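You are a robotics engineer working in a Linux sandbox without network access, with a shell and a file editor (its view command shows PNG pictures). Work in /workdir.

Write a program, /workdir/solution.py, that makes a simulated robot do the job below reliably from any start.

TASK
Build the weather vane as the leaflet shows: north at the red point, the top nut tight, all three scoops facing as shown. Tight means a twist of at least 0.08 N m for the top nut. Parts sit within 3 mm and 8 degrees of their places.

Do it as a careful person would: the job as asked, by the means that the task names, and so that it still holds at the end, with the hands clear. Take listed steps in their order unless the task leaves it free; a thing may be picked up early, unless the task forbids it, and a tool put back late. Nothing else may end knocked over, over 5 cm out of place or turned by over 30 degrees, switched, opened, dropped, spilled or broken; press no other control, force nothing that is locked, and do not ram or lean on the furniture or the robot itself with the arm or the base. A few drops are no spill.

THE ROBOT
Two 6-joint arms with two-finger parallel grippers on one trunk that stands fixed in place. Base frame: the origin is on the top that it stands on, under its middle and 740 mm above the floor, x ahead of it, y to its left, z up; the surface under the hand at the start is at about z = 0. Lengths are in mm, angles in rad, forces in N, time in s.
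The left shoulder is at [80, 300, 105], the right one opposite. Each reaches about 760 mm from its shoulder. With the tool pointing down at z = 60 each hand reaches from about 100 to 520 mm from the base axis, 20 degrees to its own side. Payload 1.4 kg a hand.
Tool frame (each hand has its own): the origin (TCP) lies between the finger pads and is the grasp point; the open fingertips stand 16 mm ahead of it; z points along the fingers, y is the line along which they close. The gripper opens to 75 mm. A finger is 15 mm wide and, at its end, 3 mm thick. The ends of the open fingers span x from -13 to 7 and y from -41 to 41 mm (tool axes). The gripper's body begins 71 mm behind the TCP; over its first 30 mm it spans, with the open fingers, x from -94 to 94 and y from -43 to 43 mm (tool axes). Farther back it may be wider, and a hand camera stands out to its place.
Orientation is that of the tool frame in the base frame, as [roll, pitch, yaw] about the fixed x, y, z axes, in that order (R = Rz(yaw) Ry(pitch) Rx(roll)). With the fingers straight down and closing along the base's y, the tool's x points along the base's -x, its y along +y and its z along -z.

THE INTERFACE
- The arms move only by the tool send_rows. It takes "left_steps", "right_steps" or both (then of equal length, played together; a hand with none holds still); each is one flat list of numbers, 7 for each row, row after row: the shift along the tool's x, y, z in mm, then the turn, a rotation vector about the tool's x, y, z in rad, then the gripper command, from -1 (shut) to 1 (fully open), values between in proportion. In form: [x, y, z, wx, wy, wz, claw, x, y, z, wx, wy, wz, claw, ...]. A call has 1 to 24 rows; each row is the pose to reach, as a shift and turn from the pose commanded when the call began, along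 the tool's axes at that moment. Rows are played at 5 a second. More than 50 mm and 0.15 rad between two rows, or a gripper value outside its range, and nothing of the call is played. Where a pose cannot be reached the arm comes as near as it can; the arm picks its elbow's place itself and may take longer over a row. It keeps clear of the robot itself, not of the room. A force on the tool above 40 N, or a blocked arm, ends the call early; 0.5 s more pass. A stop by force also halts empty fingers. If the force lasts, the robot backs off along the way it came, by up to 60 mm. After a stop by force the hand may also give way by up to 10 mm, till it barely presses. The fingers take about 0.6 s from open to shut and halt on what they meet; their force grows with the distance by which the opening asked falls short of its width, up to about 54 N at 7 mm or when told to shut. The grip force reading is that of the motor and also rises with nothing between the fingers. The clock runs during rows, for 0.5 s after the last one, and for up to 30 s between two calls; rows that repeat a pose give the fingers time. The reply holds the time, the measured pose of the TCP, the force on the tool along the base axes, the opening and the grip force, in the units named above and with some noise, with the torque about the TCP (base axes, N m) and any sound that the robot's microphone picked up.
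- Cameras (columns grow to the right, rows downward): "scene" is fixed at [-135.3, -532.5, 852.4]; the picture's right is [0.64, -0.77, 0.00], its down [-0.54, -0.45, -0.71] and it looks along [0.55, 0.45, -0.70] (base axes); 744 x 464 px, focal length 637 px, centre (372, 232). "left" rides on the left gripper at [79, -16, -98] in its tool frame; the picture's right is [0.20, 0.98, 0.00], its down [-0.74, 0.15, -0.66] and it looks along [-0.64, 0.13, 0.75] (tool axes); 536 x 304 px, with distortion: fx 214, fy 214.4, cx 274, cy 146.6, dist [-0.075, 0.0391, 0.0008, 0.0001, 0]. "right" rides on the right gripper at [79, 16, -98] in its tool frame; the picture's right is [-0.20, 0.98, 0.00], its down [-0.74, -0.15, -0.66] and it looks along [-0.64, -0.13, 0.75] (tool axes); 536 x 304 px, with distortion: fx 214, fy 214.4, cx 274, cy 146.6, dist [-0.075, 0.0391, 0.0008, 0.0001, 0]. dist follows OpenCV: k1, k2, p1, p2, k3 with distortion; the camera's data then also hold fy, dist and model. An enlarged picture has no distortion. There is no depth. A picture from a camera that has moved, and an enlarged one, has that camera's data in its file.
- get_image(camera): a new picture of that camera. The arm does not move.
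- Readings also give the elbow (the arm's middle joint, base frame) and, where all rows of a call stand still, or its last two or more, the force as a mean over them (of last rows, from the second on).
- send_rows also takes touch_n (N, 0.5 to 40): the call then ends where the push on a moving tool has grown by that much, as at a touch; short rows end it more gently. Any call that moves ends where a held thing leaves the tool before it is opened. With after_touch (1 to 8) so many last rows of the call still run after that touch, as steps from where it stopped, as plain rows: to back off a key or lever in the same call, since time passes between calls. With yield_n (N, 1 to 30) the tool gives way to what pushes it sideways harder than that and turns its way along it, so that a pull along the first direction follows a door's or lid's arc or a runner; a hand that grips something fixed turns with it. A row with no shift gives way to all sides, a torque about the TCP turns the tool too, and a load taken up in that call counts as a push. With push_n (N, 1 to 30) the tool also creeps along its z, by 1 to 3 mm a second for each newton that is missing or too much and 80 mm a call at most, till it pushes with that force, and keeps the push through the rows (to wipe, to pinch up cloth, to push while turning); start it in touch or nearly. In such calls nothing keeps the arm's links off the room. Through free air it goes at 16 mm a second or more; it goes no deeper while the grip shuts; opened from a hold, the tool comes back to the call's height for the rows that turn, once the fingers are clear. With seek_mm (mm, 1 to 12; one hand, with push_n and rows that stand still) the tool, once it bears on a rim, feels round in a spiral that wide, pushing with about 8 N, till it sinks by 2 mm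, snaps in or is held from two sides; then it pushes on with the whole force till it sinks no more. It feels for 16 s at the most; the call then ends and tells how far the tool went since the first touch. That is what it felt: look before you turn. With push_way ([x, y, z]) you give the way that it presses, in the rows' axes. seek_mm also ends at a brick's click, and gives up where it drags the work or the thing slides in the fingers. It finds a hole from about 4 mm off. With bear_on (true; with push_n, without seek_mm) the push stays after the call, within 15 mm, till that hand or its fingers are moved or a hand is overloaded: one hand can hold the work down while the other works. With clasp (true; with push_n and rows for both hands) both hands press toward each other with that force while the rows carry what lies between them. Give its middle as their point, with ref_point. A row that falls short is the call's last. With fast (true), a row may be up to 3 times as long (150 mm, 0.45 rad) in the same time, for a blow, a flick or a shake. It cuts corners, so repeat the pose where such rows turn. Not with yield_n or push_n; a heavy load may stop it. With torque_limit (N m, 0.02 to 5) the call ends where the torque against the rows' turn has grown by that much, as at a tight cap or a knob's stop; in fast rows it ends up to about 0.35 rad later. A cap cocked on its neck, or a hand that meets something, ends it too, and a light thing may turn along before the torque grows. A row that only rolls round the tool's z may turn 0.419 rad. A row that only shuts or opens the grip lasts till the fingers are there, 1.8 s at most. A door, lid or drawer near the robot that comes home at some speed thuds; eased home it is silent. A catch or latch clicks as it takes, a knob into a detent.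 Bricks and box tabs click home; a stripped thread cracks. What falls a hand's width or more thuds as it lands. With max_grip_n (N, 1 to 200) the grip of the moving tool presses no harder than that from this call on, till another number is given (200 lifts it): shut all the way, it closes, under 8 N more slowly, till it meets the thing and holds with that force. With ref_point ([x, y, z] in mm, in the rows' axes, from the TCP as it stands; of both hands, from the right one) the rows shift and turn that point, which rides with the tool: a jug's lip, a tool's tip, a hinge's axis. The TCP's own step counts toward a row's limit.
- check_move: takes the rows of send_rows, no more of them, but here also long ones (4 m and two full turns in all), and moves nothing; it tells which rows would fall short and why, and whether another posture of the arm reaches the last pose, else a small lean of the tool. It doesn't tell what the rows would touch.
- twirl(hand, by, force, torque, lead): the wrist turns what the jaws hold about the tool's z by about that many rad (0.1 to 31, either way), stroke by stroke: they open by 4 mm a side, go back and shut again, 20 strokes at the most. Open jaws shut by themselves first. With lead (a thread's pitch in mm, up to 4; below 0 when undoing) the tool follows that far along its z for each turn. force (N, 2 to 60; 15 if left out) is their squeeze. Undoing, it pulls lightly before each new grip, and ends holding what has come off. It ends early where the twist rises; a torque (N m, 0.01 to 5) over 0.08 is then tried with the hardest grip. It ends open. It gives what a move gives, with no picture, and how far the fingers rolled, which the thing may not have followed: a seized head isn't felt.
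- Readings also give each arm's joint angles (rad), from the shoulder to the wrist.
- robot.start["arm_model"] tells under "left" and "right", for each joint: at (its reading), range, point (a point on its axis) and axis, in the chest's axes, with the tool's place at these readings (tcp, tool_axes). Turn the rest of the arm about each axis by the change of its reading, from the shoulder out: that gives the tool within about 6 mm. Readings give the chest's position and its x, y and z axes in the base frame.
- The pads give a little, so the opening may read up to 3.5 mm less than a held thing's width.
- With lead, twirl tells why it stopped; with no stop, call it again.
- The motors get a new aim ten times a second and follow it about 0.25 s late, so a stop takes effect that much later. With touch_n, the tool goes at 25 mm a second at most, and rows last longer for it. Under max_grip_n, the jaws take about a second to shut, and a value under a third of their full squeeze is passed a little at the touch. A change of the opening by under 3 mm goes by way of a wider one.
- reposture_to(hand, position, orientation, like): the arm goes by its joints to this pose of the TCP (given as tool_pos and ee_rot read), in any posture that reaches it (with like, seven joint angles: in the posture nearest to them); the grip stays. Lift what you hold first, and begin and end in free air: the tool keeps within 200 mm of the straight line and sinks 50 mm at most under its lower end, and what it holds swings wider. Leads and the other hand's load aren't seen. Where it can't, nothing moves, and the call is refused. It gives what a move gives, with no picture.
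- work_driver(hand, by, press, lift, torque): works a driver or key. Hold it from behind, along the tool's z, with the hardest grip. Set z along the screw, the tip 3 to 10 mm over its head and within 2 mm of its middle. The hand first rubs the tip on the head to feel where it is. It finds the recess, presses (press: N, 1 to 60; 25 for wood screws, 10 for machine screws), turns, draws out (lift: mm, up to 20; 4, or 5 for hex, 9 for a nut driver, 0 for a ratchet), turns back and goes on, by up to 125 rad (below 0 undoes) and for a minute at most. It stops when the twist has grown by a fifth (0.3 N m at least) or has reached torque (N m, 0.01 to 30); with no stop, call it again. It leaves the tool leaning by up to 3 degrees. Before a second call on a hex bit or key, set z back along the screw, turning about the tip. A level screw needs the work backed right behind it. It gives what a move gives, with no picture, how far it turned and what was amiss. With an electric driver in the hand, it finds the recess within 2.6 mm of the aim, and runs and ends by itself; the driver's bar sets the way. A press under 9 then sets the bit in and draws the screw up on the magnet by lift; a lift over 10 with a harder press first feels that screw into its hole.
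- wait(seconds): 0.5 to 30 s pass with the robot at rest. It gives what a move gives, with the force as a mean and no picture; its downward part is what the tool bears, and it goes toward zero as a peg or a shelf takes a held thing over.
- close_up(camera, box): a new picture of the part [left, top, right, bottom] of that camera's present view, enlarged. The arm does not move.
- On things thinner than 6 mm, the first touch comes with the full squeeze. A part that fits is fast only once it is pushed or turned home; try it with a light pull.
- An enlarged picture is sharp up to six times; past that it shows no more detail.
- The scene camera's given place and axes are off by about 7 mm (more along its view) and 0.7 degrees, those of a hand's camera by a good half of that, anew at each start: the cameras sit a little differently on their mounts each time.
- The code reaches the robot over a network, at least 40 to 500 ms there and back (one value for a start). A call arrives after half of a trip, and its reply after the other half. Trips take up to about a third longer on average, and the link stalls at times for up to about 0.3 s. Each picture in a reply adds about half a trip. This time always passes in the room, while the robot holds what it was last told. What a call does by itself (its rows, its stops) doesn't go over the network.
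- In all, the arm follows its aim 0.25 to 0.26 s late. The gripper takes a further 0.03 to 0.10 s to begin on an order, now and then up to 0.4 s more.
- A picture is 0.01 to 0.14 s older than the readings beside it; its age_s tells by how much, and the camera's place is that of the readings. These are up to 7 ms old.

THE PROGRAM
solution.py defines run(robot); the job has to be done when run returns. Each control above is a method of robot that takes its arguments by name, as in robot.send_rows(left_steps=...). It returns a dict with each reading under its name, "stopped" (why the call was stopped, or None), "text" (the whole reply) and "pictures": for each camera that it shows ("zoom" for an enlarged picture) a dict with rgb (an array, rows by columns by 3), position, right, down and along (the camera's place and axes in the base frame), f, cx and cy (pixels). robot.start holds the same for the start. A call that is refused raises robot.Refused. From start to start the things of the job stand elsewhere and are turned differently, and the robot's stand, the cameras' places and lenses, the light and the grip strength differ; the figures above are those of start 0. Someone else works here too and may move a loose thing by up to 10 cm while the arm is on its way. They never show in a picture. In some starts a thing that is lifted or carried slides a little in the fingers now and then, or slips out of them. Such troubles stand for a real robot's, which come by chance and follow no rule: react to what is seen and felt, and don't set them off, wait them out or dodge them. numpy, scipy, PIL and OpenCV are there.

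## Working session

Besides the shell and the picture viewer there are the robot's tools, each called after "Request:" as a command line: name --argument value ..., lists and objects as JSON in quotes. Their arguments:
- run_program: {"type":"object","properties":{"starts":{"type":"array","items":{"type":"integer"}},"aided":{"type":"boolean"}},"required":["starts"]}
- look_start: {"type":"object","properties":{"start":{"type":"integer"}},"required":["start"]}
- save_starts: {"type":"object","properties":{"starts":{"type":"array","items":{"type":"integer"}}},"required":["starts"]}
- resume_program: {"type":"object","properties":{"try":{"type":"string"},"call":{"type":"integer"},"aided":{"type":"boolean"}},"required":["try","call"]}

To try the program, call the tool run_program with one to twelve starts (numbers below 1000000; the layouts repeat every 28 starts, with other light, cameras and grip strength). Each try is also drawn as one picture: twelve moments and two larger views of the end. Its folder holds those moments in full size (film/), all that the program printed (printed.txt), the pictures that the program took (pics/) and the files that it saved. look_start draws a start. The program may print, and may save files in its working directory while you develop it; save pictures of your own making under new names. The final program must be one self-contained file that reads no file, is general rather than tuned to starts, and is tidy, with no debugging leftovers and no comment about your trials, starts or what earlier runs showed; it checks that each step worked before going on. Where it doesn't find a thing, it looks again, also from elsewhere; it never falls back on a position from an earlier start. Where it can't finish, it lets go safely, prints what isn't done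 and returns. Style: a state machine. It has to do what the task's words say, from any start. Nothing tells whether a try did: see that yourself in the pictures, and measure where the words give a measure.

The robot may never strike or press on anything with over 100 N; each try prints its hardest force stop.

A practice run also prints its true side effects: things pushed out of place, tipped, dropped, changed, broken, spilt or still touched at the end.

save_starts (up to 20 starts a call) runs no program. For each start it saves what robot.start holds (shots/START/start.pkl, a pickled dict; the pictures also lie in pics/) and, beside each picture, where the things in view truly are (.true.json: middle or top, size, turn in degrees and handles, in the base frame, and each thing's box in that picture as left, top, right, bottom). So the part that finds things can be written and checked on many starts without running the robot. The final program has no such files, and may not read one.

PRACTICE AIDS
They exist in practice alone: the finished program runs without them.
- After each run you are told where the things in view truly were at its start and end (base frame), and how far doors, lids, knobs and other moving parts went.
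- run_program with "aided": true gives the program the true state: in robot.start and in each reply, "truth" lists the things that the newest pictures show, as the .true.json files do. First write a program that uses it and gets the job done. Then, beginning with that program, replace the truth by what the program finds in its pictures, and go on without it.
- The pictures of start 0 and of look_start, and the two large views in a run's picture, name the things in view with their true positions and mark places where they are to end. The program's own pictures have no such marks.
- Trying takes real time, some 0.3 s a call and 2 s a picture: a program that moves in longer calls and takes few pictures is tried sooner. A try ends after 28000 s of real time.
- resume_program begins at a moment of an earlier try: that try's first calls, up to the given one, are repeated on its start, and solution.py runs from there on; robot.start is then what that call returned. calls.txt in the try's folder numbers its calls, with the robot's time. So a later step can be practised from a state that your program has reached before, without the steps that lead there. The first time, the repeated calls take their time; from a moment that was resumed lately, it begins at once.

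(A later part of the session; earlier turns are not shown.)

Request:
run_program --starts '[200,201,202,203,204,205,206,207,208,209,210,211]' --aided false

```text
start 200: the program ran to its end; ended at 1205 s after 570 calls; force stops 0; side effects: none; picture: runs/028_start200/film.png
truly, at the start (base frame, mm): north sign middle [465.0, 400.0, 38.0], turned -90.0 degrees; east sign middle [465.0, 540.0, 38.0], turned -90.0 degrees; south sign middle [465.0, 330.0, 38.0], turned -90.0 degrees; west sign middle [465.0, 470.0, 38.0], turned -90.0 degrees; mast sleeve middle [358.0, 262.0, 44.0], turned 7.0 degrees; wind arrow middle [316.0, 489.0, 34.0], turned -112.0 degrees; three-armed wheel middle [354.0, -168.0, 21.0], turned -152.0 degrees; wind scoop middle [564.0, -73.0, 29.0], turned -43.0 degrees; wind scoop middle [520.0, -152.0, 19.0], turned -168.0 degrees; wind scoop middle [459.0, -290.0, 19.0], turned -22.0 degrees; top nut middle [323.0, -42.0, 22.0], turned -88.0 degrees; tennis ball middle [371.0, 675.0, 33.0], turned 69.0 degrees; compass base middle [320.0, 150.0, 90.0], turned -90.0 degrees; grey play board middle [360.0, 150.0, 16.0], turned -90.0 degrees
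truly, at the end (base frame, mm): east sign middle [320.0, 88.0, 51.0], turned 179.0 degrees; south sign middle [257.0, 150.0, 51.0], turned 90.0 degrees; west sign middle [320.0, 212.0, 51.0], turned 180.0 degrees; mast sleeve middle [319.0, 150.0, 60.0], turned -15.0 degrees; wind arrow middle [319.0, 149.0, 115.0], turned 177.0 degrees; three-armed wheel middle [305.0, 155.0, 148.0], turned 159.0 degrees; wind scoop middle [325.0, 84.0, 171.0], turned -82.0 degrees; wind scoop middle [373.0, 189.0, 171.0], turned 40.0 degrees; wind scoop middle [259.0, 177.0, 171.0], turned 158.0 degrees; top nut middle [320.0, 150.0, 170.0], turned -76.0 degrees; tennis ball middle [371.0, 675.0, 33.0], turned 69.0 degrees; compass base middle [320.0, 150.0, 90.0], turned -90.0 degrees; grey play board middle [360.0, 150.0, 16.0], turned -90.0 degrees; weather vane leaflet middle [664.0, 272.0, 133.0], turned -90.0 degrees
[265] Setback: the wheel is not where it was.
[570] The weather vane is built.

start 201: the program ran to its end; ended at 1248 s after 642 calls; force stops 0; side effects: none; picture: runs/028_start201/film.png
truly, at the start (base frame, mm): north sign middle [465.0, 200.0, 38.0], turned -90.0 degrees; east sign middle [465.0, 340.0, 38.0], turned -90.0 degrees; south sign middle [465.0, 130.0, 38.0], turned -90.0 degrees; west sign middle [465.0, 270.0, 38.0], turned -90.0 degrees; mast sleeve middle [330.0, -203.0, 44.0], turned -95.0 degrees; wind arrow middle [287.0, 271.0, 34.0], turned 38.0 degrees; three-armed wheel middle [327.0, -319.0, 21.0], turned -105.0 degrees; wind scoop middle [513.0, -282.0, 19.0], turned 70.0 degrees; wind scoop middle [538.0, -353.0, 29.0], turned -128.0 degrees; top nut middle [240.0, -198.0, 22.0], turned 103.0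 degrees; tennis ball middle [363.0, 473.0, 33.0], turned 95.0 degrees; grey play board middle [360.0, -50.0, 16.0], turned -90.0 degrees; compass base middle [320.0, -50.0, 90.0], turned -90.0 degrees; weather vane leaflet middle [649.0, 140.0, 133.0], turned -90.0 degrees
truly, at the end (base frame, mm): north sign middle [381.0, -51.0, 51.0], turned -91.0 degrees; east sign middle [319.0, -112.0, 51.0], turned 179.0 degrees; south sign middle [258.0, -50.0, 51.0], turned -91.0 degrees; west sign middle [320.0, 12.0, 51.0], turned 0.0 degrees; mast sleeve middle [320.0, -49.0, 60.0], turned -92.0 degrees; wind arrow middle [321.0, -49.0, 115.0], turned 44.0 degrees; three-armed wheel middle [328.0, -62.0, 148.0], turned -56.0 degrees; wind scoop middle [253.0, -50.0, 171.0], turned -176.0 degrees; wind scoop middle [351.0, 9.0, 171.0], turned 64.0 degrees; wind scoop middle [354.0, -106.0, 171.0], turned -56.0 degrees; top nut middle [320.0, -50.0, 170.0], turned 99.0 degrees; tennis ball middle [363.0, 473.0, 33.0], turned 95.0 degrees
[117] Setback: the north does not go in.
[192] Setback: the east does not go in.
[524] Setback: the right arm was held up (stopped in row 7 (right hand): the held thing left the tool; the commanded pose is now the measured one).
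[537] Setback: the scoop is not seen at its place.
[642] The weather vane is built.

start 202: the program ran to its end; ended at 1249 s after 648 calls; force stops 0; side effects: none; picture: runs/028_start202/film.png
truly, at the start (base frame, mm): north sign middle [465.0, 200.0, 38.0], turned -90.0 degrees; east sign middle [465.0, 340.0, 38.0], turned -90.0 degrees; south sign middle [465.0, 130.0, 38.0], turned -90.0 degrees; west sign middle [465.0, 270.0, 38.0], turned -90.0 degrees; mast sleeve middle [265.0, 236.0, 44.0], turned -148.0 degrees; wind arrow middle [246.0, 71.0, 34.0], turned 179.0 degrees; three-armed wheel middle [235.0, -375.0, 21.0], turned -76.0 degrees; wind scoop middle [494.0, -239.0, 19.0], turned -174.0 degrees; wind scoop middle [462.0, -330.0, 44.0], turned -90.0 degrees; wind scoop middle [544.0, -361.0, 29.0], turned 22.0 degrees; top nut middle [387.0, -274.0, 22.0], turned 36.0 degrees; tennis ball middle [337.0, 479.0, 33.0], turned 71.0 degrees; grey play board middle [360.0, -50.0, 16.0], turned -90.0 degrees; compass base middle [320.0, -50.0, 90.0], turned -90.0 degrees; weather vane leaflet middle [655.0, 157.0, 133.0], turned -89.0 degrees
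truly, at the end (base frame, mm): north sign middle [382.0, -52.0, 51.0], turned -90.0 degrees; east sign middle [319.0, -113.0, 51.0], turned 179.0 degrees; south sign middle [258.0, -50.0, 51.0], turned -90.0 degrees; west sign middle [320.0, 11.0, 51.0], turned 179.0 degrees; mast sleeve middle [320.0, -50.0, 60.0], turned -167.0 degrees; wind arrow middle [319.0, -50.0, 115.0], turned 148.0 degrees; three-armed wheel middle [330.0, -39.0, 148.0], turned 49.0 degrees; wind scoop middle [367.0, -3.0, 171.0], turned 49.0 degrees; wind scoop middle [339.0, -114.0, 171.0], turned -71.0 degrees; wind scoop middle [257.0, -35.0, 171.0], turned 169.0 degrees; top nut middle [320.0, -51.0, 170.0], turned 68.0 degrees; tennis ball middle [337.0, 479.0, 33.0], turned 71.0 degrees
[121] Setback: the north does not go in.
[147] Setback: the west is not where it was.
[175] Setback: the west does not go in.
[192] Setback: the west does not go in.
[534] Setback: the right arm was held up (stopped in row 9 (right hand): the held thing left the tool; the commanded pose is now the measured one).
[648] The weather vane is built.

start 203: the program ran to its end; ended at 1115 s after 583 calls; force stops 0; side effects: none; picture: runs/028_start203/film.png
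truly, at the start (base frame, mm): north sign middle [415.0, 400.0, 38.0], turned -90.0 degrees; east sign middle [415.0, 540.0, 38.0], turned -90.0 degrees; south sign middle [415.0, 330.0, 38.0], turned -90.0 degrees; west sign middle [415.0, 470.0, 38.0], turned -90.0 degrees; mast sleeve middle [321.0, 313.0, 44.0], turned 110.0 degrees; wind arrow middle [229.0, 430.0, 34.0], turned 61.0 degrees; three-armed wheel middle [484.0, -7.0, 21.0], turned -106.0 degrees; wind scoop middle [271.0, -51.0, 19.0], turned 8.0 degrees; wind scoop middle [438.0, -139.0, 25.0], turned 131.0 degrees; wind scoop middle [500.0, -156.0, 29.0], turned -88.0 degrees; top nut middle [150.0, -113.0, 22.0], turned -46.0 degrees; tennis ball middle [301.0, 674.0, 33.0], turned 110.0 degrees; compass base middle [270.0, 150.0, 90.0], turned -90.0 degrees; grey play board middle [310.0, 150.0, 16.0], turned -90.0 degrees; weather vane leaflet middle [608.0, 371.0, 133.0], turned -88.0 degrees
truly, at the end (base frame, mm): north sign middle [332.0, 150.0, 51.0], turned 91.0 degrees; east sign middle [269.0, 88.0, 51.0], turned -179.0 degrees; south sign middle [208.0, 150.0, 51.0], turned 89.0 degrees; west sign middle [270.0, 212.0, 51.0], turned -180.0 degrees; mast sleeve middle [270.0, 150.0, 60.0], turned 30.0 degrees; wind arrow middle [270.0, 149.0, 115.0], turned -54.0 degrees; three-armed wheel middle [255.0, 148.0, 148.0], turned -173.0 degrees; wind scoop middle [204.0, 145.0, 171.0], turned -174.0 degrees; wind scoop middle [299.0, 209.0, 171.0], turned 67.0 degrees; wind scoop middle [307.0, 95.0, 171.0], turned -53.0 degrees; top nut middle [270.0, 150.0, 170.0], turned 2.0 degrees; tennis ball middle [301.0, 674.0, 33.0], turned 110.0 degrees; weather vane leaflet middle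 [608.0, 371.0, 133.0], turned -88.0 degrees; compass base middle [270.0, 150.0, 90.0], turned -90.0 degrees; grey play board middle [310.0, 150.0, 16.0], turned -90.0 degrees
[583] The weather vane is built.

start 204: the program ran to its end; ended at 1332 s after 596 calls; force stops 0; side effects: none; picture: runs/028_start204/film.png
truly, at the start (base frame, mm): north sign middle [465.0, 200.0, 38.0], turned -90.0 degrees; east sign middle [465.0, 340.0, 38.0], turned -90.0 degrees; south sign middle [465.0, 130.0, 38.0], turned -90.0 degrees; west sign middle [465.0, 270.0, 38.0], turned -90.0 degrees; mast sleeve middle [141.0, -111.0, 9.0], turned 91.0 degrees; wind arrow middle [291.0, 65.0, 34.0], turned 9.0 degrees; three-armed wheel middle [287.0, -423.0, 21.0], turned -162.0 degrees; wind scoop middle [341.0, -255.0, 19.0], turned 150.0 degrees; wind scoop middle [491.0, -305.0, 25.0], turned 110.0 degrees; wind scoop middle [520.0, -488.0, 19.0], turned -48.0 degrees; top nut middle [212.0, -232.0, 22.0], turned -43.0 degrees; tennis ball middle [354.0, 463.0, 33.0], turned 95.0 degrees; weather vane leaflet middle [662.0, 101.0, 133.0], turned -88.0 degrees; grey play board middle [360.0, -50.0, 16.0], turned -90.0 degrees; compass base middle [320.0, -50.0, 90.0], turned -90.0 degrees
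truly, at the end (base frame, mm): north sign middle [381.0, -50.0, 51.0], turned -90.0 degrees; east sign middle [319.0, -111.0, 51.0], turned 180.0 degrees; south sign middle [258.0, -49.0, 51.0], turned -91.0 degrees; west sign middle [320.0, 12.0, 51.0], turned 0.0 degrees; mast sleeve middle [320.0, -50.0, 60.0], turned -4.0 degrees; wind arrow middle [320.0, -50.0, 115.0], turned -45.0 degrees; three-armed wheel middle [308.0, -41.0, 148.0], turned 141.0 degrees; wind scoop middle [270.0, -6.0, 171.0], turned 141.0 degrees; wind scoop middle [306.0, -115.0, 171.0], turned -99.0 degrees; wind scoop middle [383.0, -30.0, 171.0], turned 21.0 degrees; top nut middle [320.0, -50.0, 170.0], turned -14.0 degrees; tennis ball middle [354.0, 463.0, 33.0], turned 95.0 degrees; compass base middle [320.0, -50.0, 90.0], turned -90.0 degrees
[186] Setback: the right arm was held up (out of reach).
[596] The weather vane is built.

start 205: the program ran to its end; ended at 1167 s after 604 calls; force stops 0; side effects: none; picture: runs/028_start205/film.png
truly, at the start (base frame, mm): north sign middle [465.0, 300.0, 38.0], turned -90.0 degrees; east sign middle [465.0, 440.0, 38.0], turned -90.0 degrees; south sign middle [465.0, 230.0, 38.0], turned -90.0 degrees; west sign middle [465.0, 370.0, 38.0], turned -90.0 degrees; mast sleeve middle [434.0, 210.0, 44.0], turned 75.0 degrees; wind arrow middle [301.0, 390.0, 34.0], turned -83.0 degrees; three-armed wheel middle [303.0, -218.0, 21.0], turned 111.0 degrees; wind scoop middle [347.0, -105.0, 19.0], turned 138.0 degrees; wind scoop middle [536.0, -172.0, 17.0], turned -22.0 degrees; wind scoop middle [500.0, -352.0, 19.0], turned 100.0 degrees; weather vane leaflet middle [662.0, 257.0, 133.0], turned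 -90.0 degrees; grey play board middle [360.0, 50.0, 16.0], turned -90.0 degrees; compass base middle [320.0, 50.0, 90.0], turned -90.0 degrees; tennis ball middle [347.0, 567.0, 33.0], turned 80.0 degrees
truly, at the end (base frame, mm): north sign middle [381.0, 50.0, 51.0], turned -90.0 degrees; east sign middle [319.0, -12.0, 51.0], turned -179.0 degrees; south sign middle [257.0, 50.0, 51.0], turned 90.0 degrees; west sign middle [319.0, 112.0, 51.0], turned 180.0 degrees; mast sleeve middle [319.0, 50.0, 60.0], turned 46.0 degrees; wind arrow middle [318.0, 51.0, 115.0], turned 155.0 degrees; three-armed wheel middle [325.0, 64.0, 148.0], turned 68.0 degrees; wind scoop middle [254.0, 45.0, 171.0], turned -172.0 degrees; wind scoop middle [357.0, -4.0, 171.0], turned -52.0 degrees; wind scoop middle [348.0, 110.0, 171.0], turned 68.0 degrees; top nut middle [319.0, 50.0, 170.0], turned -162.0 degrees; tennis ball middle [347.0, 567.0, 33.0], turned 80.0 degrees; weather vane leaflet middle [662.0, 257.0, 133.0], turned -90.0 degrees; compass base middle [319.0, 50.0, 90.0], turned -90.0 degrees
[469] Setback: the scoop had to be laid down again.
[604] The weather vane is built.

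start 206: the program ran to its end; ended at 1028 s after 537 calls; force stops 0; side effects: none; picture: runs/028_start206/film.png
truly, at the start (base frame, mm): north sign middle [465.0, 300.0, 38.0], turned -90.0 degrees; east sign middle [465.0, 440.0, 38.0], turned -90.0 degrees; south sign middle [465.0, 230.0, 38.0], turned -90.0 degrees; west sign middle [465.0, 370.0, 38.0], turned -90.0 degrees; mast sleeve middle [484.0, 25.0, 44.0], turned -119.0 degrees; wind arrow middle [527.0, 511.0, 23.0], turned -173.0 degrees; three-armed wheel middle [509.0, -407.0, 21.0], turned -78.0 degrees; wind scoop middle [515.0, -102.0, 19.0], turned 65.0 degrees; wind scoop middle [391.0, -206.0, 19.0], turned 166.0 degrees; wind scoop middle [553.0, -289.0, 29.0], turned -153.0 degrees; tennis ball middle [357.0, 564.0, 33.0], turned 84.0 degrees; grey play board middle [360.0, 50.0, 16.0], turned -90.0 degrees; compass base middle [320.0, 50.0, 90.0], turned -90.0 degrees
truly, at the end (base frame, mm): north sign middle [381.0, 50.0, 51.0], turned 90.0 degrees; east sign middle [319.0, -11.0, 51.0], turned 180.0 degrees; south sign middle [257.0, 51.0, 51.0], turned -91.0 degrees; west sign middle [319.0, 113.0, 51.0], turned 179.0 degrees; mast sleeve middle [319.0, 50.0, 60.0], turned -124.0 degrees; wind arrow middle [319.0, 51.0, 115.0], turned 119.0 degrees; three-armed wheel middle [320.0, 36.0, 148.0], turned -85.0 degrees; wind scoop middle [261.0, 81.0, 171.0], turned 155.0 degrees; wind scoop middle [375.0, 86.0, 171.0], turned 35.0 degrees; wind scoop middle [322.0, -15.0, 171.0], turned -86.0 degrees; top nut middle [319.0, 50.0, 170.0], turned 100.0 degrees; tennis ball middle [357.0, 564.0, 33.0], turned 84.0 degrees; compass base middle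 [319.0, 50.0, 90.0], turned -90.0 degrees
[537] The weather vane is built.

start 207: the program ran to its end; ended at 1343 s after 610 calls; force stops 0; side effects: none; picture: runs/028_start207/film.png
truly, at the start (base frame, mm): north sign middle [465.0, 250.0, 38.0], turned -90.0 degrees; east sign middle [465.0, 390.0, 38.0], turned -90.0 degrees; south sign middle [465.0, 180.0, 38.0], turned -90.0 degrees; west sign middle [465.0, 320.0, 38.0], turned -90.0 degrees; mast sleeve middle [211.0, 48.0, 44.0], turned -115.0 degrees; wind arrow middle [313.0, 326.0, 34.0], turned 0.0 degrees; three-armed wheel middle [263.0, -328.0, 21.0], turned 65.0 degrees; wind scoop middle [459.0, -74.0, 19.0], turned -158.0 degrees; wind scoop middle [345.0, -224.0, 19.0], turned 174.0 degrees; wind scoop middle [497.0, -319.0, 19.0], turned 143.0 degrees; top nut middle [168.0, -141.0, 11.0], turned -61.0 degrees; tennis ball middle [370.0, 506.0, 33.0], turned 87.0 degrees; weather vane leaflet middle [658.0, 185.0, 133.0], turned -88.0 degrees; grey play board middle [360.0, 0.0, 16.0], turned -90.0 degrees; compass base middle [320.0, 0.0, 90.0], turned -90.0 degrees
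truly, at the end (base frame, mm): north sign middle [381.0, -1.0, 51.0], turned -91.0 degrees; east sign middle [318.0, -62.0, 51.0], turned 179.0 degrees; south sign middle [257.0, 1.0, 51.0], turned -91.0 degrees; west sign middle [320.0, 62.0, 51.0], turned 179.0 degrees; mast sleeve middle [319.0, 0.0, 60.0], turned -111.0 degrees; wind arrow middle [320.0, -1.0, 115.0], turned -47.0 degrees; three-armed wheel middle [322.0, 16.0, 148.0], turned 81.0 degrees; wind scoop middle [368.0, -43.0, 171.0], turned -39.0 degrees; wind scoop middle [333.0, 65.0, 171.0], turned 81.0 degrees; wind scoop middle [256.0, -19.0, 171.0], turned -159.0 degrees; top nut middle [319.0, 0.0, 170.0], turned -13.0 degrees; tennis ball middle [370.0, 506.0, 33.0], turned 87.0 degrees
[455] Setback: the scoop had to be laid down again.
[475] Setback: the scoop had to be laid down again.
[610] The weather vane is built.

start 208: the program ran to its end; ended at 1508 s after 676 calls; force stops 0; side effects: none; picture: runs/028_start208/film.png
truly, at the start (base frame, mm): north sign middle [465.0, 250.0, 38.0], turned -90.0 degrees; east sign middle [465.0, 390.0, 38.0], turned -90.0 degrees; south sign middle [465.0, 180.0, 38.0], turned -90.0 degrees; west sign middle [465.0, 320.0, 38.0], turned -90.0 degrees; mast sleeve middle [515.0, 266.0, 44.0], turned 13.0 degrees; wind arrow middle [329.0, 371.0, 34.0], turned -179.0 degrees; three-armed wheel middle [299.0, -335.0, 21.0], turned 46.0 degrees; wind scoop middle [565.0, -68.0, 9.0], turned 76.0 degrees; wind scoop middle [556.0, -260.0, 29.0], turned 140.0 degrees; wind scoop middle [488.0, -340.0, 25.0], turned 75.0 degrees; top nut middle [332.0, -172.0, 22.0], turned -14.0 degrees; tennis ball middle [366.0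, 521.0, 33.0], turned 94.0 degrees; weather vane leaflet middle [651.0, 190.0, 133.0], turned -91.0 degrees; grey play board middle [360.0, 0.0, 16.0], turned -90.0 degrees; compass base middle [320.0, 0.0, 90.0], turned -90.0 degrees
truly, at the end (base frame, mm): north sign middle [382.0, 0.0, 51.0], turned 90.0 degrees; east sign middle [319.0, -62.0, 51.0], turned 180.0 degrees; south sign middle [258.0, 0.0, 51.0], turned -90.0 degrees; west sign middle [320.0, 62.0, 51.0], turned 180.0 degrees; mast sleeve middle [320.0, 0.0, 60.0], turned -38.0 degrees; wind arrow middle [319.0, 0.0, 115.0], turned 102.0 degrees; three-armed wheel middle [321.0, -16.0, 148.0], turned -85.0 degrees; wind scoop middle [261.0, 30.0, 171.0], turned 155.0 degrees; wind scoop middle [376.0, 35.0, 171.0], turned 36.0 degrees; wind scoop middle [323.0, -67.0, 171.0], turned -84.0 degrees; top nut middle [320.0, 0.0, 170.0], turned 10.0 degrees; tennis ball middle [366.0, 521.0, 33.0], turned 94.0 degrees; weather vane leaflet middle [651.0, 190.0, 133.0], turned -91.0 degrees
[528] Setback: the scoop does not go in.
[676] The weather vane is built.

start 209: the program ran to its end; ended at 1069 s after 548 calls; force stops 0; side effects: none; picture: runs/028_start209/film.png
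truly, at the start (base frame, mm): north sign middle [465.0, 300.0, 38.0], turned -90.0 degrees; east sign middle [465.0, 440.0, 38.0], turned -90.0 degrees; south sign middle [465.0, 230.0, 38.0], turned -90.0 degrees; west sign middle [465.0, 370.0, 38.0], turned -90.0 degrees; mast sleeve middle [376.0, -69.0, 44.0], turned 89.0 degrees; wind arrow middle [522.0, 450.0, 34.0], turned 78.0 degrees; three-armed wheel middle [366.0, -202.0, 21.0], turned 16.0 degrees; wind scoop middle [539.0, -141.0, 29.0], turned -70.0 degrees; wind scoop middle [529.0, -317.0, 19.0], turned 176.0 degrees; wind scoop middle [369.0, -367.0, 19.0], turned 145.0 degrees; top nut middle [257.0, -163.0, 22.0], turned 98.0 degrees; tennis ball middle [336.0, 565.0, 33.0], turned 101.0 degrees; grey play board middle [360.0, 50.0, 16.0], turned -90.0 degrees; compass base middle [320.0, 50.0, 90.0], turned -90.0 degrees; weather vane leaflet middle [664.0, 275.0, 133.0], turned -90.0 degrees
truly, at the end (base frame, mm): north sign middle [381.0, 50.0, 51.0], turned -89.0 degrees; east sign middle [319.0, -12.0, 51.0], turned -180.0 degrees; south sign middle [258.0, 50.0, 51.0], turned -90.0 degrees; west sign middle [320.0, 112.0, 51.0], turned 180.0 degrees; mast sleeve middle [320.0, 50.0, 60.0], turned 87.0 degrees; wind arrow middle [321.0, 50.0, 115.0], turned -4.0 degrees; three-armed wheel middle [307.0, 58.0, 148.0], turned 147.0 degrees; wind scoop middle [380.0, 77.0, 171.0], turned 25.0 degrees; wind scoop middle [266.0, 88.0, 171.0], turned 148.0 degrees; wind scoop middle [314.0, -16.0, 171.0], turned -93.0 degrees; top nut middle [320.0, 50.0, 170.0], turned 124.0 degrees; weather vane leaflet middle [664.0, 275.0, 133.0], turned -90.0 degrees
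[432] Setback: the scoop does not go in.
[548] The weather vane is built.

start 210: the program ran to its end; ended at 1411 s after 659 calls; force stops 0; side effects: none; picture: runs/028_start210/film.png
truly, at the start (base frame, mm): north sign middle [415.0, 250.0, 38.0], turned -90.0 degrees; east sign middle [415.0, 390.0, 38.0], turned -90.0 degrees; south sign middle [415.0, 180.0, 38.0], turned -90.0 degrees; west sign middle [415.0, 320.0, 38.0], turned -90.0 degrees; mast sleeve middle [171.0, 231.0, 44.0], turned 12.0 degrees; wind arrow middle [257.0, 187.0, 34.0], turned -5.0 degrees; three-armed wheel middle [362.0, -458.0, 21.0], turned -122.0 degrees; wind scoop middle [326.0, -257.0, 19.0], turned 146.0 degrees; wind scoop middle [488.0, -320.0, 17.0], turned -142.0 degrees; wind scoop middle [494.0, -414.0, 11.0], turned 118.0 degrees; top nut middle [296.0, -199.0, 22.0], turned 18.0 degrees; weather vane leaflet middle [612.0, 206.0, 133.0], turned -88.0 degrees; tennis ball middle [312.0, 514.0, 33.0], turned 94.0 degrees; grey play board middle [310.0, 0.0, 16.0], turned -90.0 degrees; compass base middle [270.0, 0.0, 90.0], turned -90.0 degrees
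truly, at the end (base frame, mm): north sign middle [332.0, 0.0, 51.0], turned -90.0 degrees; east sign middle [270.0, -62.0, 51.0], turned 180.0 degrees; south sign middle [208.0, 0.0, 51.0], turned -90.0 degrees; west sign middle [270.0, 62.0, 51.0], turned -179.0 degrees; mast sleeve middle [270.0, -1.0, 60.0], turned -24.0 degrees; wind arrow middle [271.0, -1.0, 115.0], turned -16.0 degrees; three-armed wheel middle [262.0, 13.0, 148.0], turned 123.0 degrees; wind scoop middle [236.0, -57.0, 171.0], turned -117.0 degrees; wind scoop middle [237.0, 57.0, 171.0], turned 123.0 degrees; wind scoop middle [336.0, -1.0, 171.0], turned 3.0 degrees; top nut middle [270.0, 0.0, 170.0], turned 46.0 degrees; tennis ball middle [312.0, 514.0, 33.0], turned 94.0 degrees; weather vane leaflet middle [612.0, 206.0, 133.0], turned -88.0 degrees
[501] Setback: the scoop is not where it was.
[659] The weather vane is built.

start 211: the program ran to its end; ended at 1377 s after 611 calls; force stops 0; side effects: none; picture: runs/028_start211/film.png
truly, at the start (base frame, mm): north sign middle [465.0, 300.0, 38.0], turned -90.0 degrees; east sign middle [465.0, 440.0, 38.0], turned -90.0 degrees; south sign middle [465.0, 230.0, 38.0], turned -90.0 degrees; west sign middle [465.0, 370.0, 38.0], turned -90.0 degrees; mast sleeve middle [519.0, 376.0, 44.0], turned -126.0 degrees; wind arrow middle [483.0, 99.0, 34.0], turned -57.0 degrees; three-armed wheel middle [263.0, -245.0, 21.0], turned 132.0 degrees; wind scoop middle [546.0, -144.0, 29.0], turned -57.0 degrees; wind scoop middle [486.0, -191.0, 25.0], turned 121.0 degrees; wind scoop middle [474.0, -384.0, 19.0], turned 119.0 degrees; top nut middle [225.0, -119.0, 22.0], turned 29.0 degrees; tennis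 ball middle [342.0, 564.0, 33.0], turned 90.0 degrees; grey play board middle [360.0, 50.0, 16.0], turned -90.0 degrees; compass base middle [320.0, 50.0, 90.0], turned -90.0 degrees
truly, at the end (base frame, mm): north sign middle [382.0, 50.0, 51.0], turned 90.0 degrees; east sign middle [319.0, -11.0, 51.0], turned 179.0 degrees; south sign middle [258.0, 51.0, 51.0], turned -91.0 degrees; west sign middle [320.0, 113.0, 51.0], turned 180.0 degrees; mast sleeve middle [320.0, 50.0, 60.0], turned 172.0 degrees; wind arrow middle [320.0, 50.0, 115.0], turned -76.0 degrees; three-armed wheel middle [322.0, 36.0, 148.0], turned -82.0 degrees; wind scoop middle [326.0, -15.0, 171.0], turned -82.0 degrees; wind scoop middle [373.0, 90.0, 171.0], turned 39.0 degrees; wind scoop middle [259.0, 79.0, 171.0], turned 159.0 degrees; top nut middle [320.0, 51.0, 170.0], turned 55.0 degrees; weather vane leaflet middle [664.0, 222.0, 133.0], turned -91.0 degrees
[239] Setback: the arrow does not go in.
[301] Setback: the wheel is not seen at its place.
[611] The weather vane is built.
```

View /workdir/runs/028_start200/film.png

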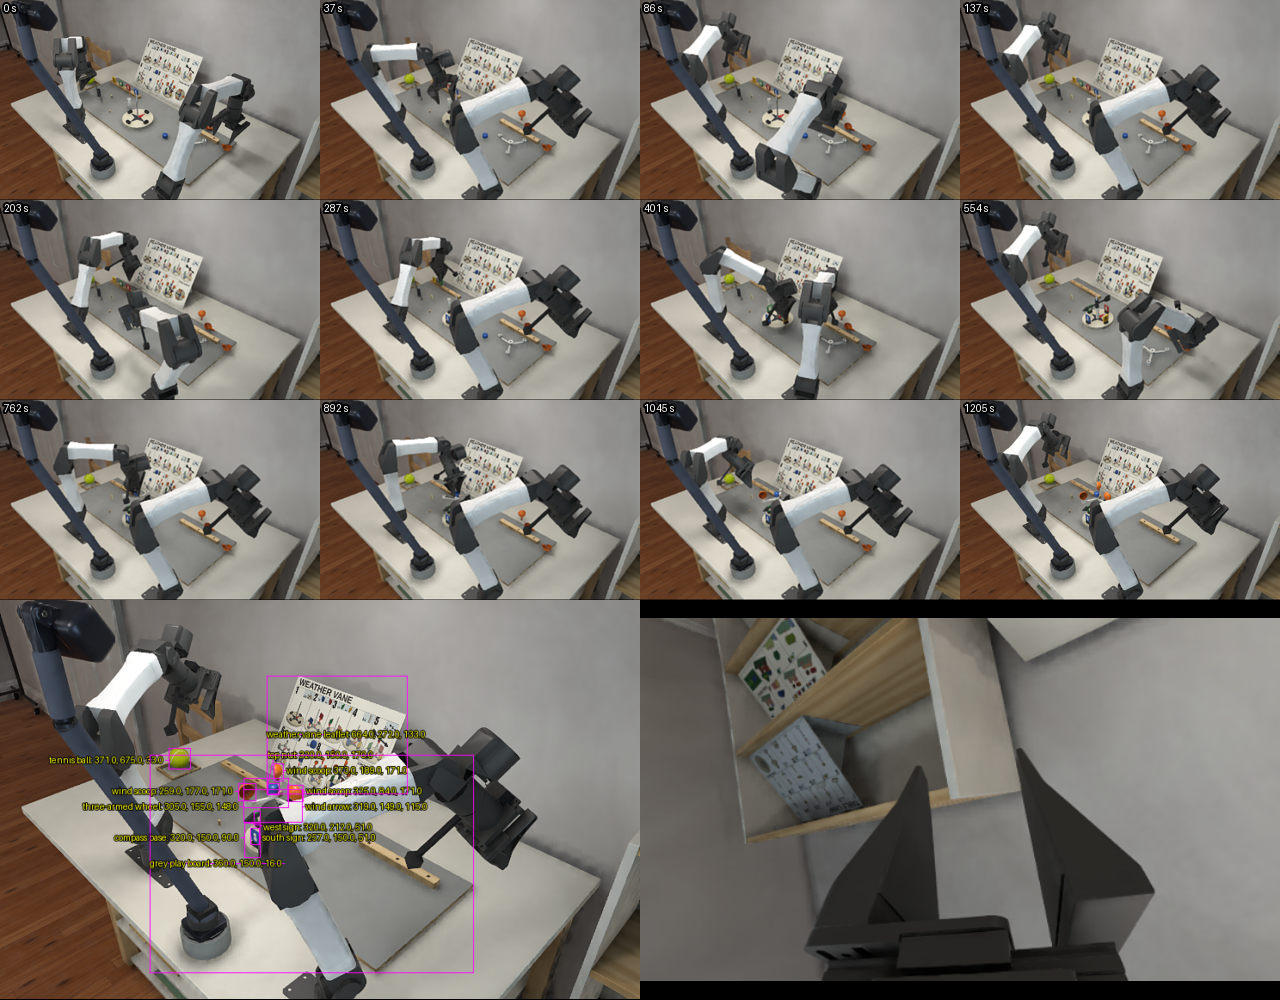

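```bash
cd /workdir; ls runs/028_start200 runs/028_start200/film; for s in $(seq 200 211); do echo -n "$s: "; grep "^stroke" runs/028_start$s/log.txt | awk '{printf "%s/%s ", $2,$4} END{print " idle", $6}'; done
```

```text
runs/028_start200:
calls.txt
dbg
film
film.png
log.pkl
log.txt
pics
printed.txt
solution.py
st

runs/028_start200/film:
00_0s.png
01_37s.png
02_86s.png
03_137s.png
04_203s.png
05_287s.png
06_401s.png
07_554s.png
08_762s.png
09_892s.png
10_1045s.png
11_1205s.png
200: 5.7/0.04 5.3/0.04 5.0/0.03 4.7/0.04 4.3/0.02 4.0/0.07 3.7/-0.01 3.3/-0.01 3.0/0.04 2.7/0.03 2.3/0.04 2.0/0.0 1.7/0.04 1.3/0.01 1.0/0.05 0.7/0.1 0.3/0.0 0.0/0.34 0/0.29  idle 0.03
201: 5.6/0.06 5.3/0.07 4.9/0.05 4.6/0.04 4.2/0.06 3.8/0.0 3.5/0.01 3.1/0.08 2.8/0.02 2.4/0.08 2.0/0.04 1.7/0.05 1.3/0.04 0.9/0.02 0.6/0.02 0.2/0.01 0/0.18 0/0.14 0/0.29  idle 0.045
202: 5.6/-0.01 5.3/0.0 4.9/0.06 4.6/-0.01 4.2/0.08 3.8/0.02 3.5/0.05 3.1/0.0 2.8/0.02 2.4/0.04 2.0/0.05 1.7/0.01 1.3/-0.01 0.9/0.06 0.6/0.07 0.2/0.02 0/0.15 0/0.17 0/0.22  idle 0.025
203: 5.7/0.02 5.4/0.04 5.2/0.02 4.9/0.0 4.6/0.02 4.3/0.06 4.1/0.02 3.8/0.06 3.5/0.04 3.2/0.07 2.9/0.07 2.7/0.06 2.4/0.06 2.1/0.05 1.8/0.05 1.6/0.0 1.3/0.06 1.0/0.02 0.7/0.11 0.4/0.06 0.2/0.03 0/0.17 0/0.27 0/0.19  idle 0.05
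204: 5.6/0.05 5.3/0.04 4.9/0.03 4.6/0.05 4.2/0.04 3.8/0.04 3.5/0.01 3.1/0.06 2.8/0.0 2.4/0.02 2.0/0.02 1.7/0.03 1.3/0.04 0.9/0.02 0.6/0.0 0.2/0.0 0/0.33 0/0.37  idle 0.035
205: 5.6/0.02 5.3/0.02 4.9/0.05 4.6/0.07 4.2/0.05 3.8/0.02 3.5/0.04 3.1/0.03 2.8/0.04 2.4/-0.01 2.0/0.03 1.7/0.05 1.3/0.02 0.9/0.02 0.6/0.12 0.2/0.04 0/0.26 0/0.27  idle 0.03
206: 5.6/0.03 5.3/0.03 4.9/0.0 4.6/0.04 4.2/-0.01 3.8/0.03 3.5/0.03 3.1/0.03 2.8/0.05 2.4/0.07 2.0/0.03 1.7/0.04 1.3/0.04 0.9/0.05 0.6/0.03 0.2/0.04 0/0.33 0/0.34  idle 0.03
207: 5.6/0.03 5.3/0.05 4.9/0.0 4.6/0.05 4.2/0.03 3.8/0.01 3.5/-0.01 3.1/0.01 2.8/0.01 2.4/0.03 2.0/0.05 1.7/0.01 1.3/-0.04 0.9/0.03 0.6/0.03 0.2/0.01 0/0.36 0/0.33  idle 0.025
208: 5.6/0.04 5.3/0.02 4.9/0.05 4.6/-0.01 4.2/0.01 3.8/0.03 3.5/0.03 3.1/0.03 2.8/0.0 2.4/0.01 2.0/0.04 1.7/-0.01 1.3/0.02 0.9/0.03 0.6/0.02 0.2/0.04 0/0.18 0/0.2 0/0.31  idle 0.03
209: 5.6/0.03 5.3/0.03 4.9/0.01 4.6/0.03 4.2/0.03 3.8/0.01 3.5/-0.02 3.1/0.04 2.8/0.01 2.4/0.05 2.0/-0.02 1.7/0.05 1.3/0.04 0.9/0.06 0.6/0.1 0.2/0.02 0/0.32  idle 0.02
210: 5.6/0.03 5.3/0.08 4.9/0.02 4.6/0.05 4.2/0.04 3.8/0.07 3.5/0.06 3.1/0.08 2.8/-0.04 2.4/0.06 2.0/0.03 1.7/0.04 1.3/0.02 0.9/0.07 0.6/0.04 0.2/0.01 0/0.31 0/0.36  idle 0.045
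211: 5.6/0.03 5.3/0.0 4.9/0.02 4.6/0.04 4.2/0.04 3.8/0.05 3.5/0.0 3.1/0.04 2.8/0.04 2.4/-0.03 2.0/0.07 1.7/0.05 1.3/-0.01 0.9/0.0 0.6/0.04 0.2/-0.01 0/0.22 0/0.2 0/0.18  idle 0.035
```

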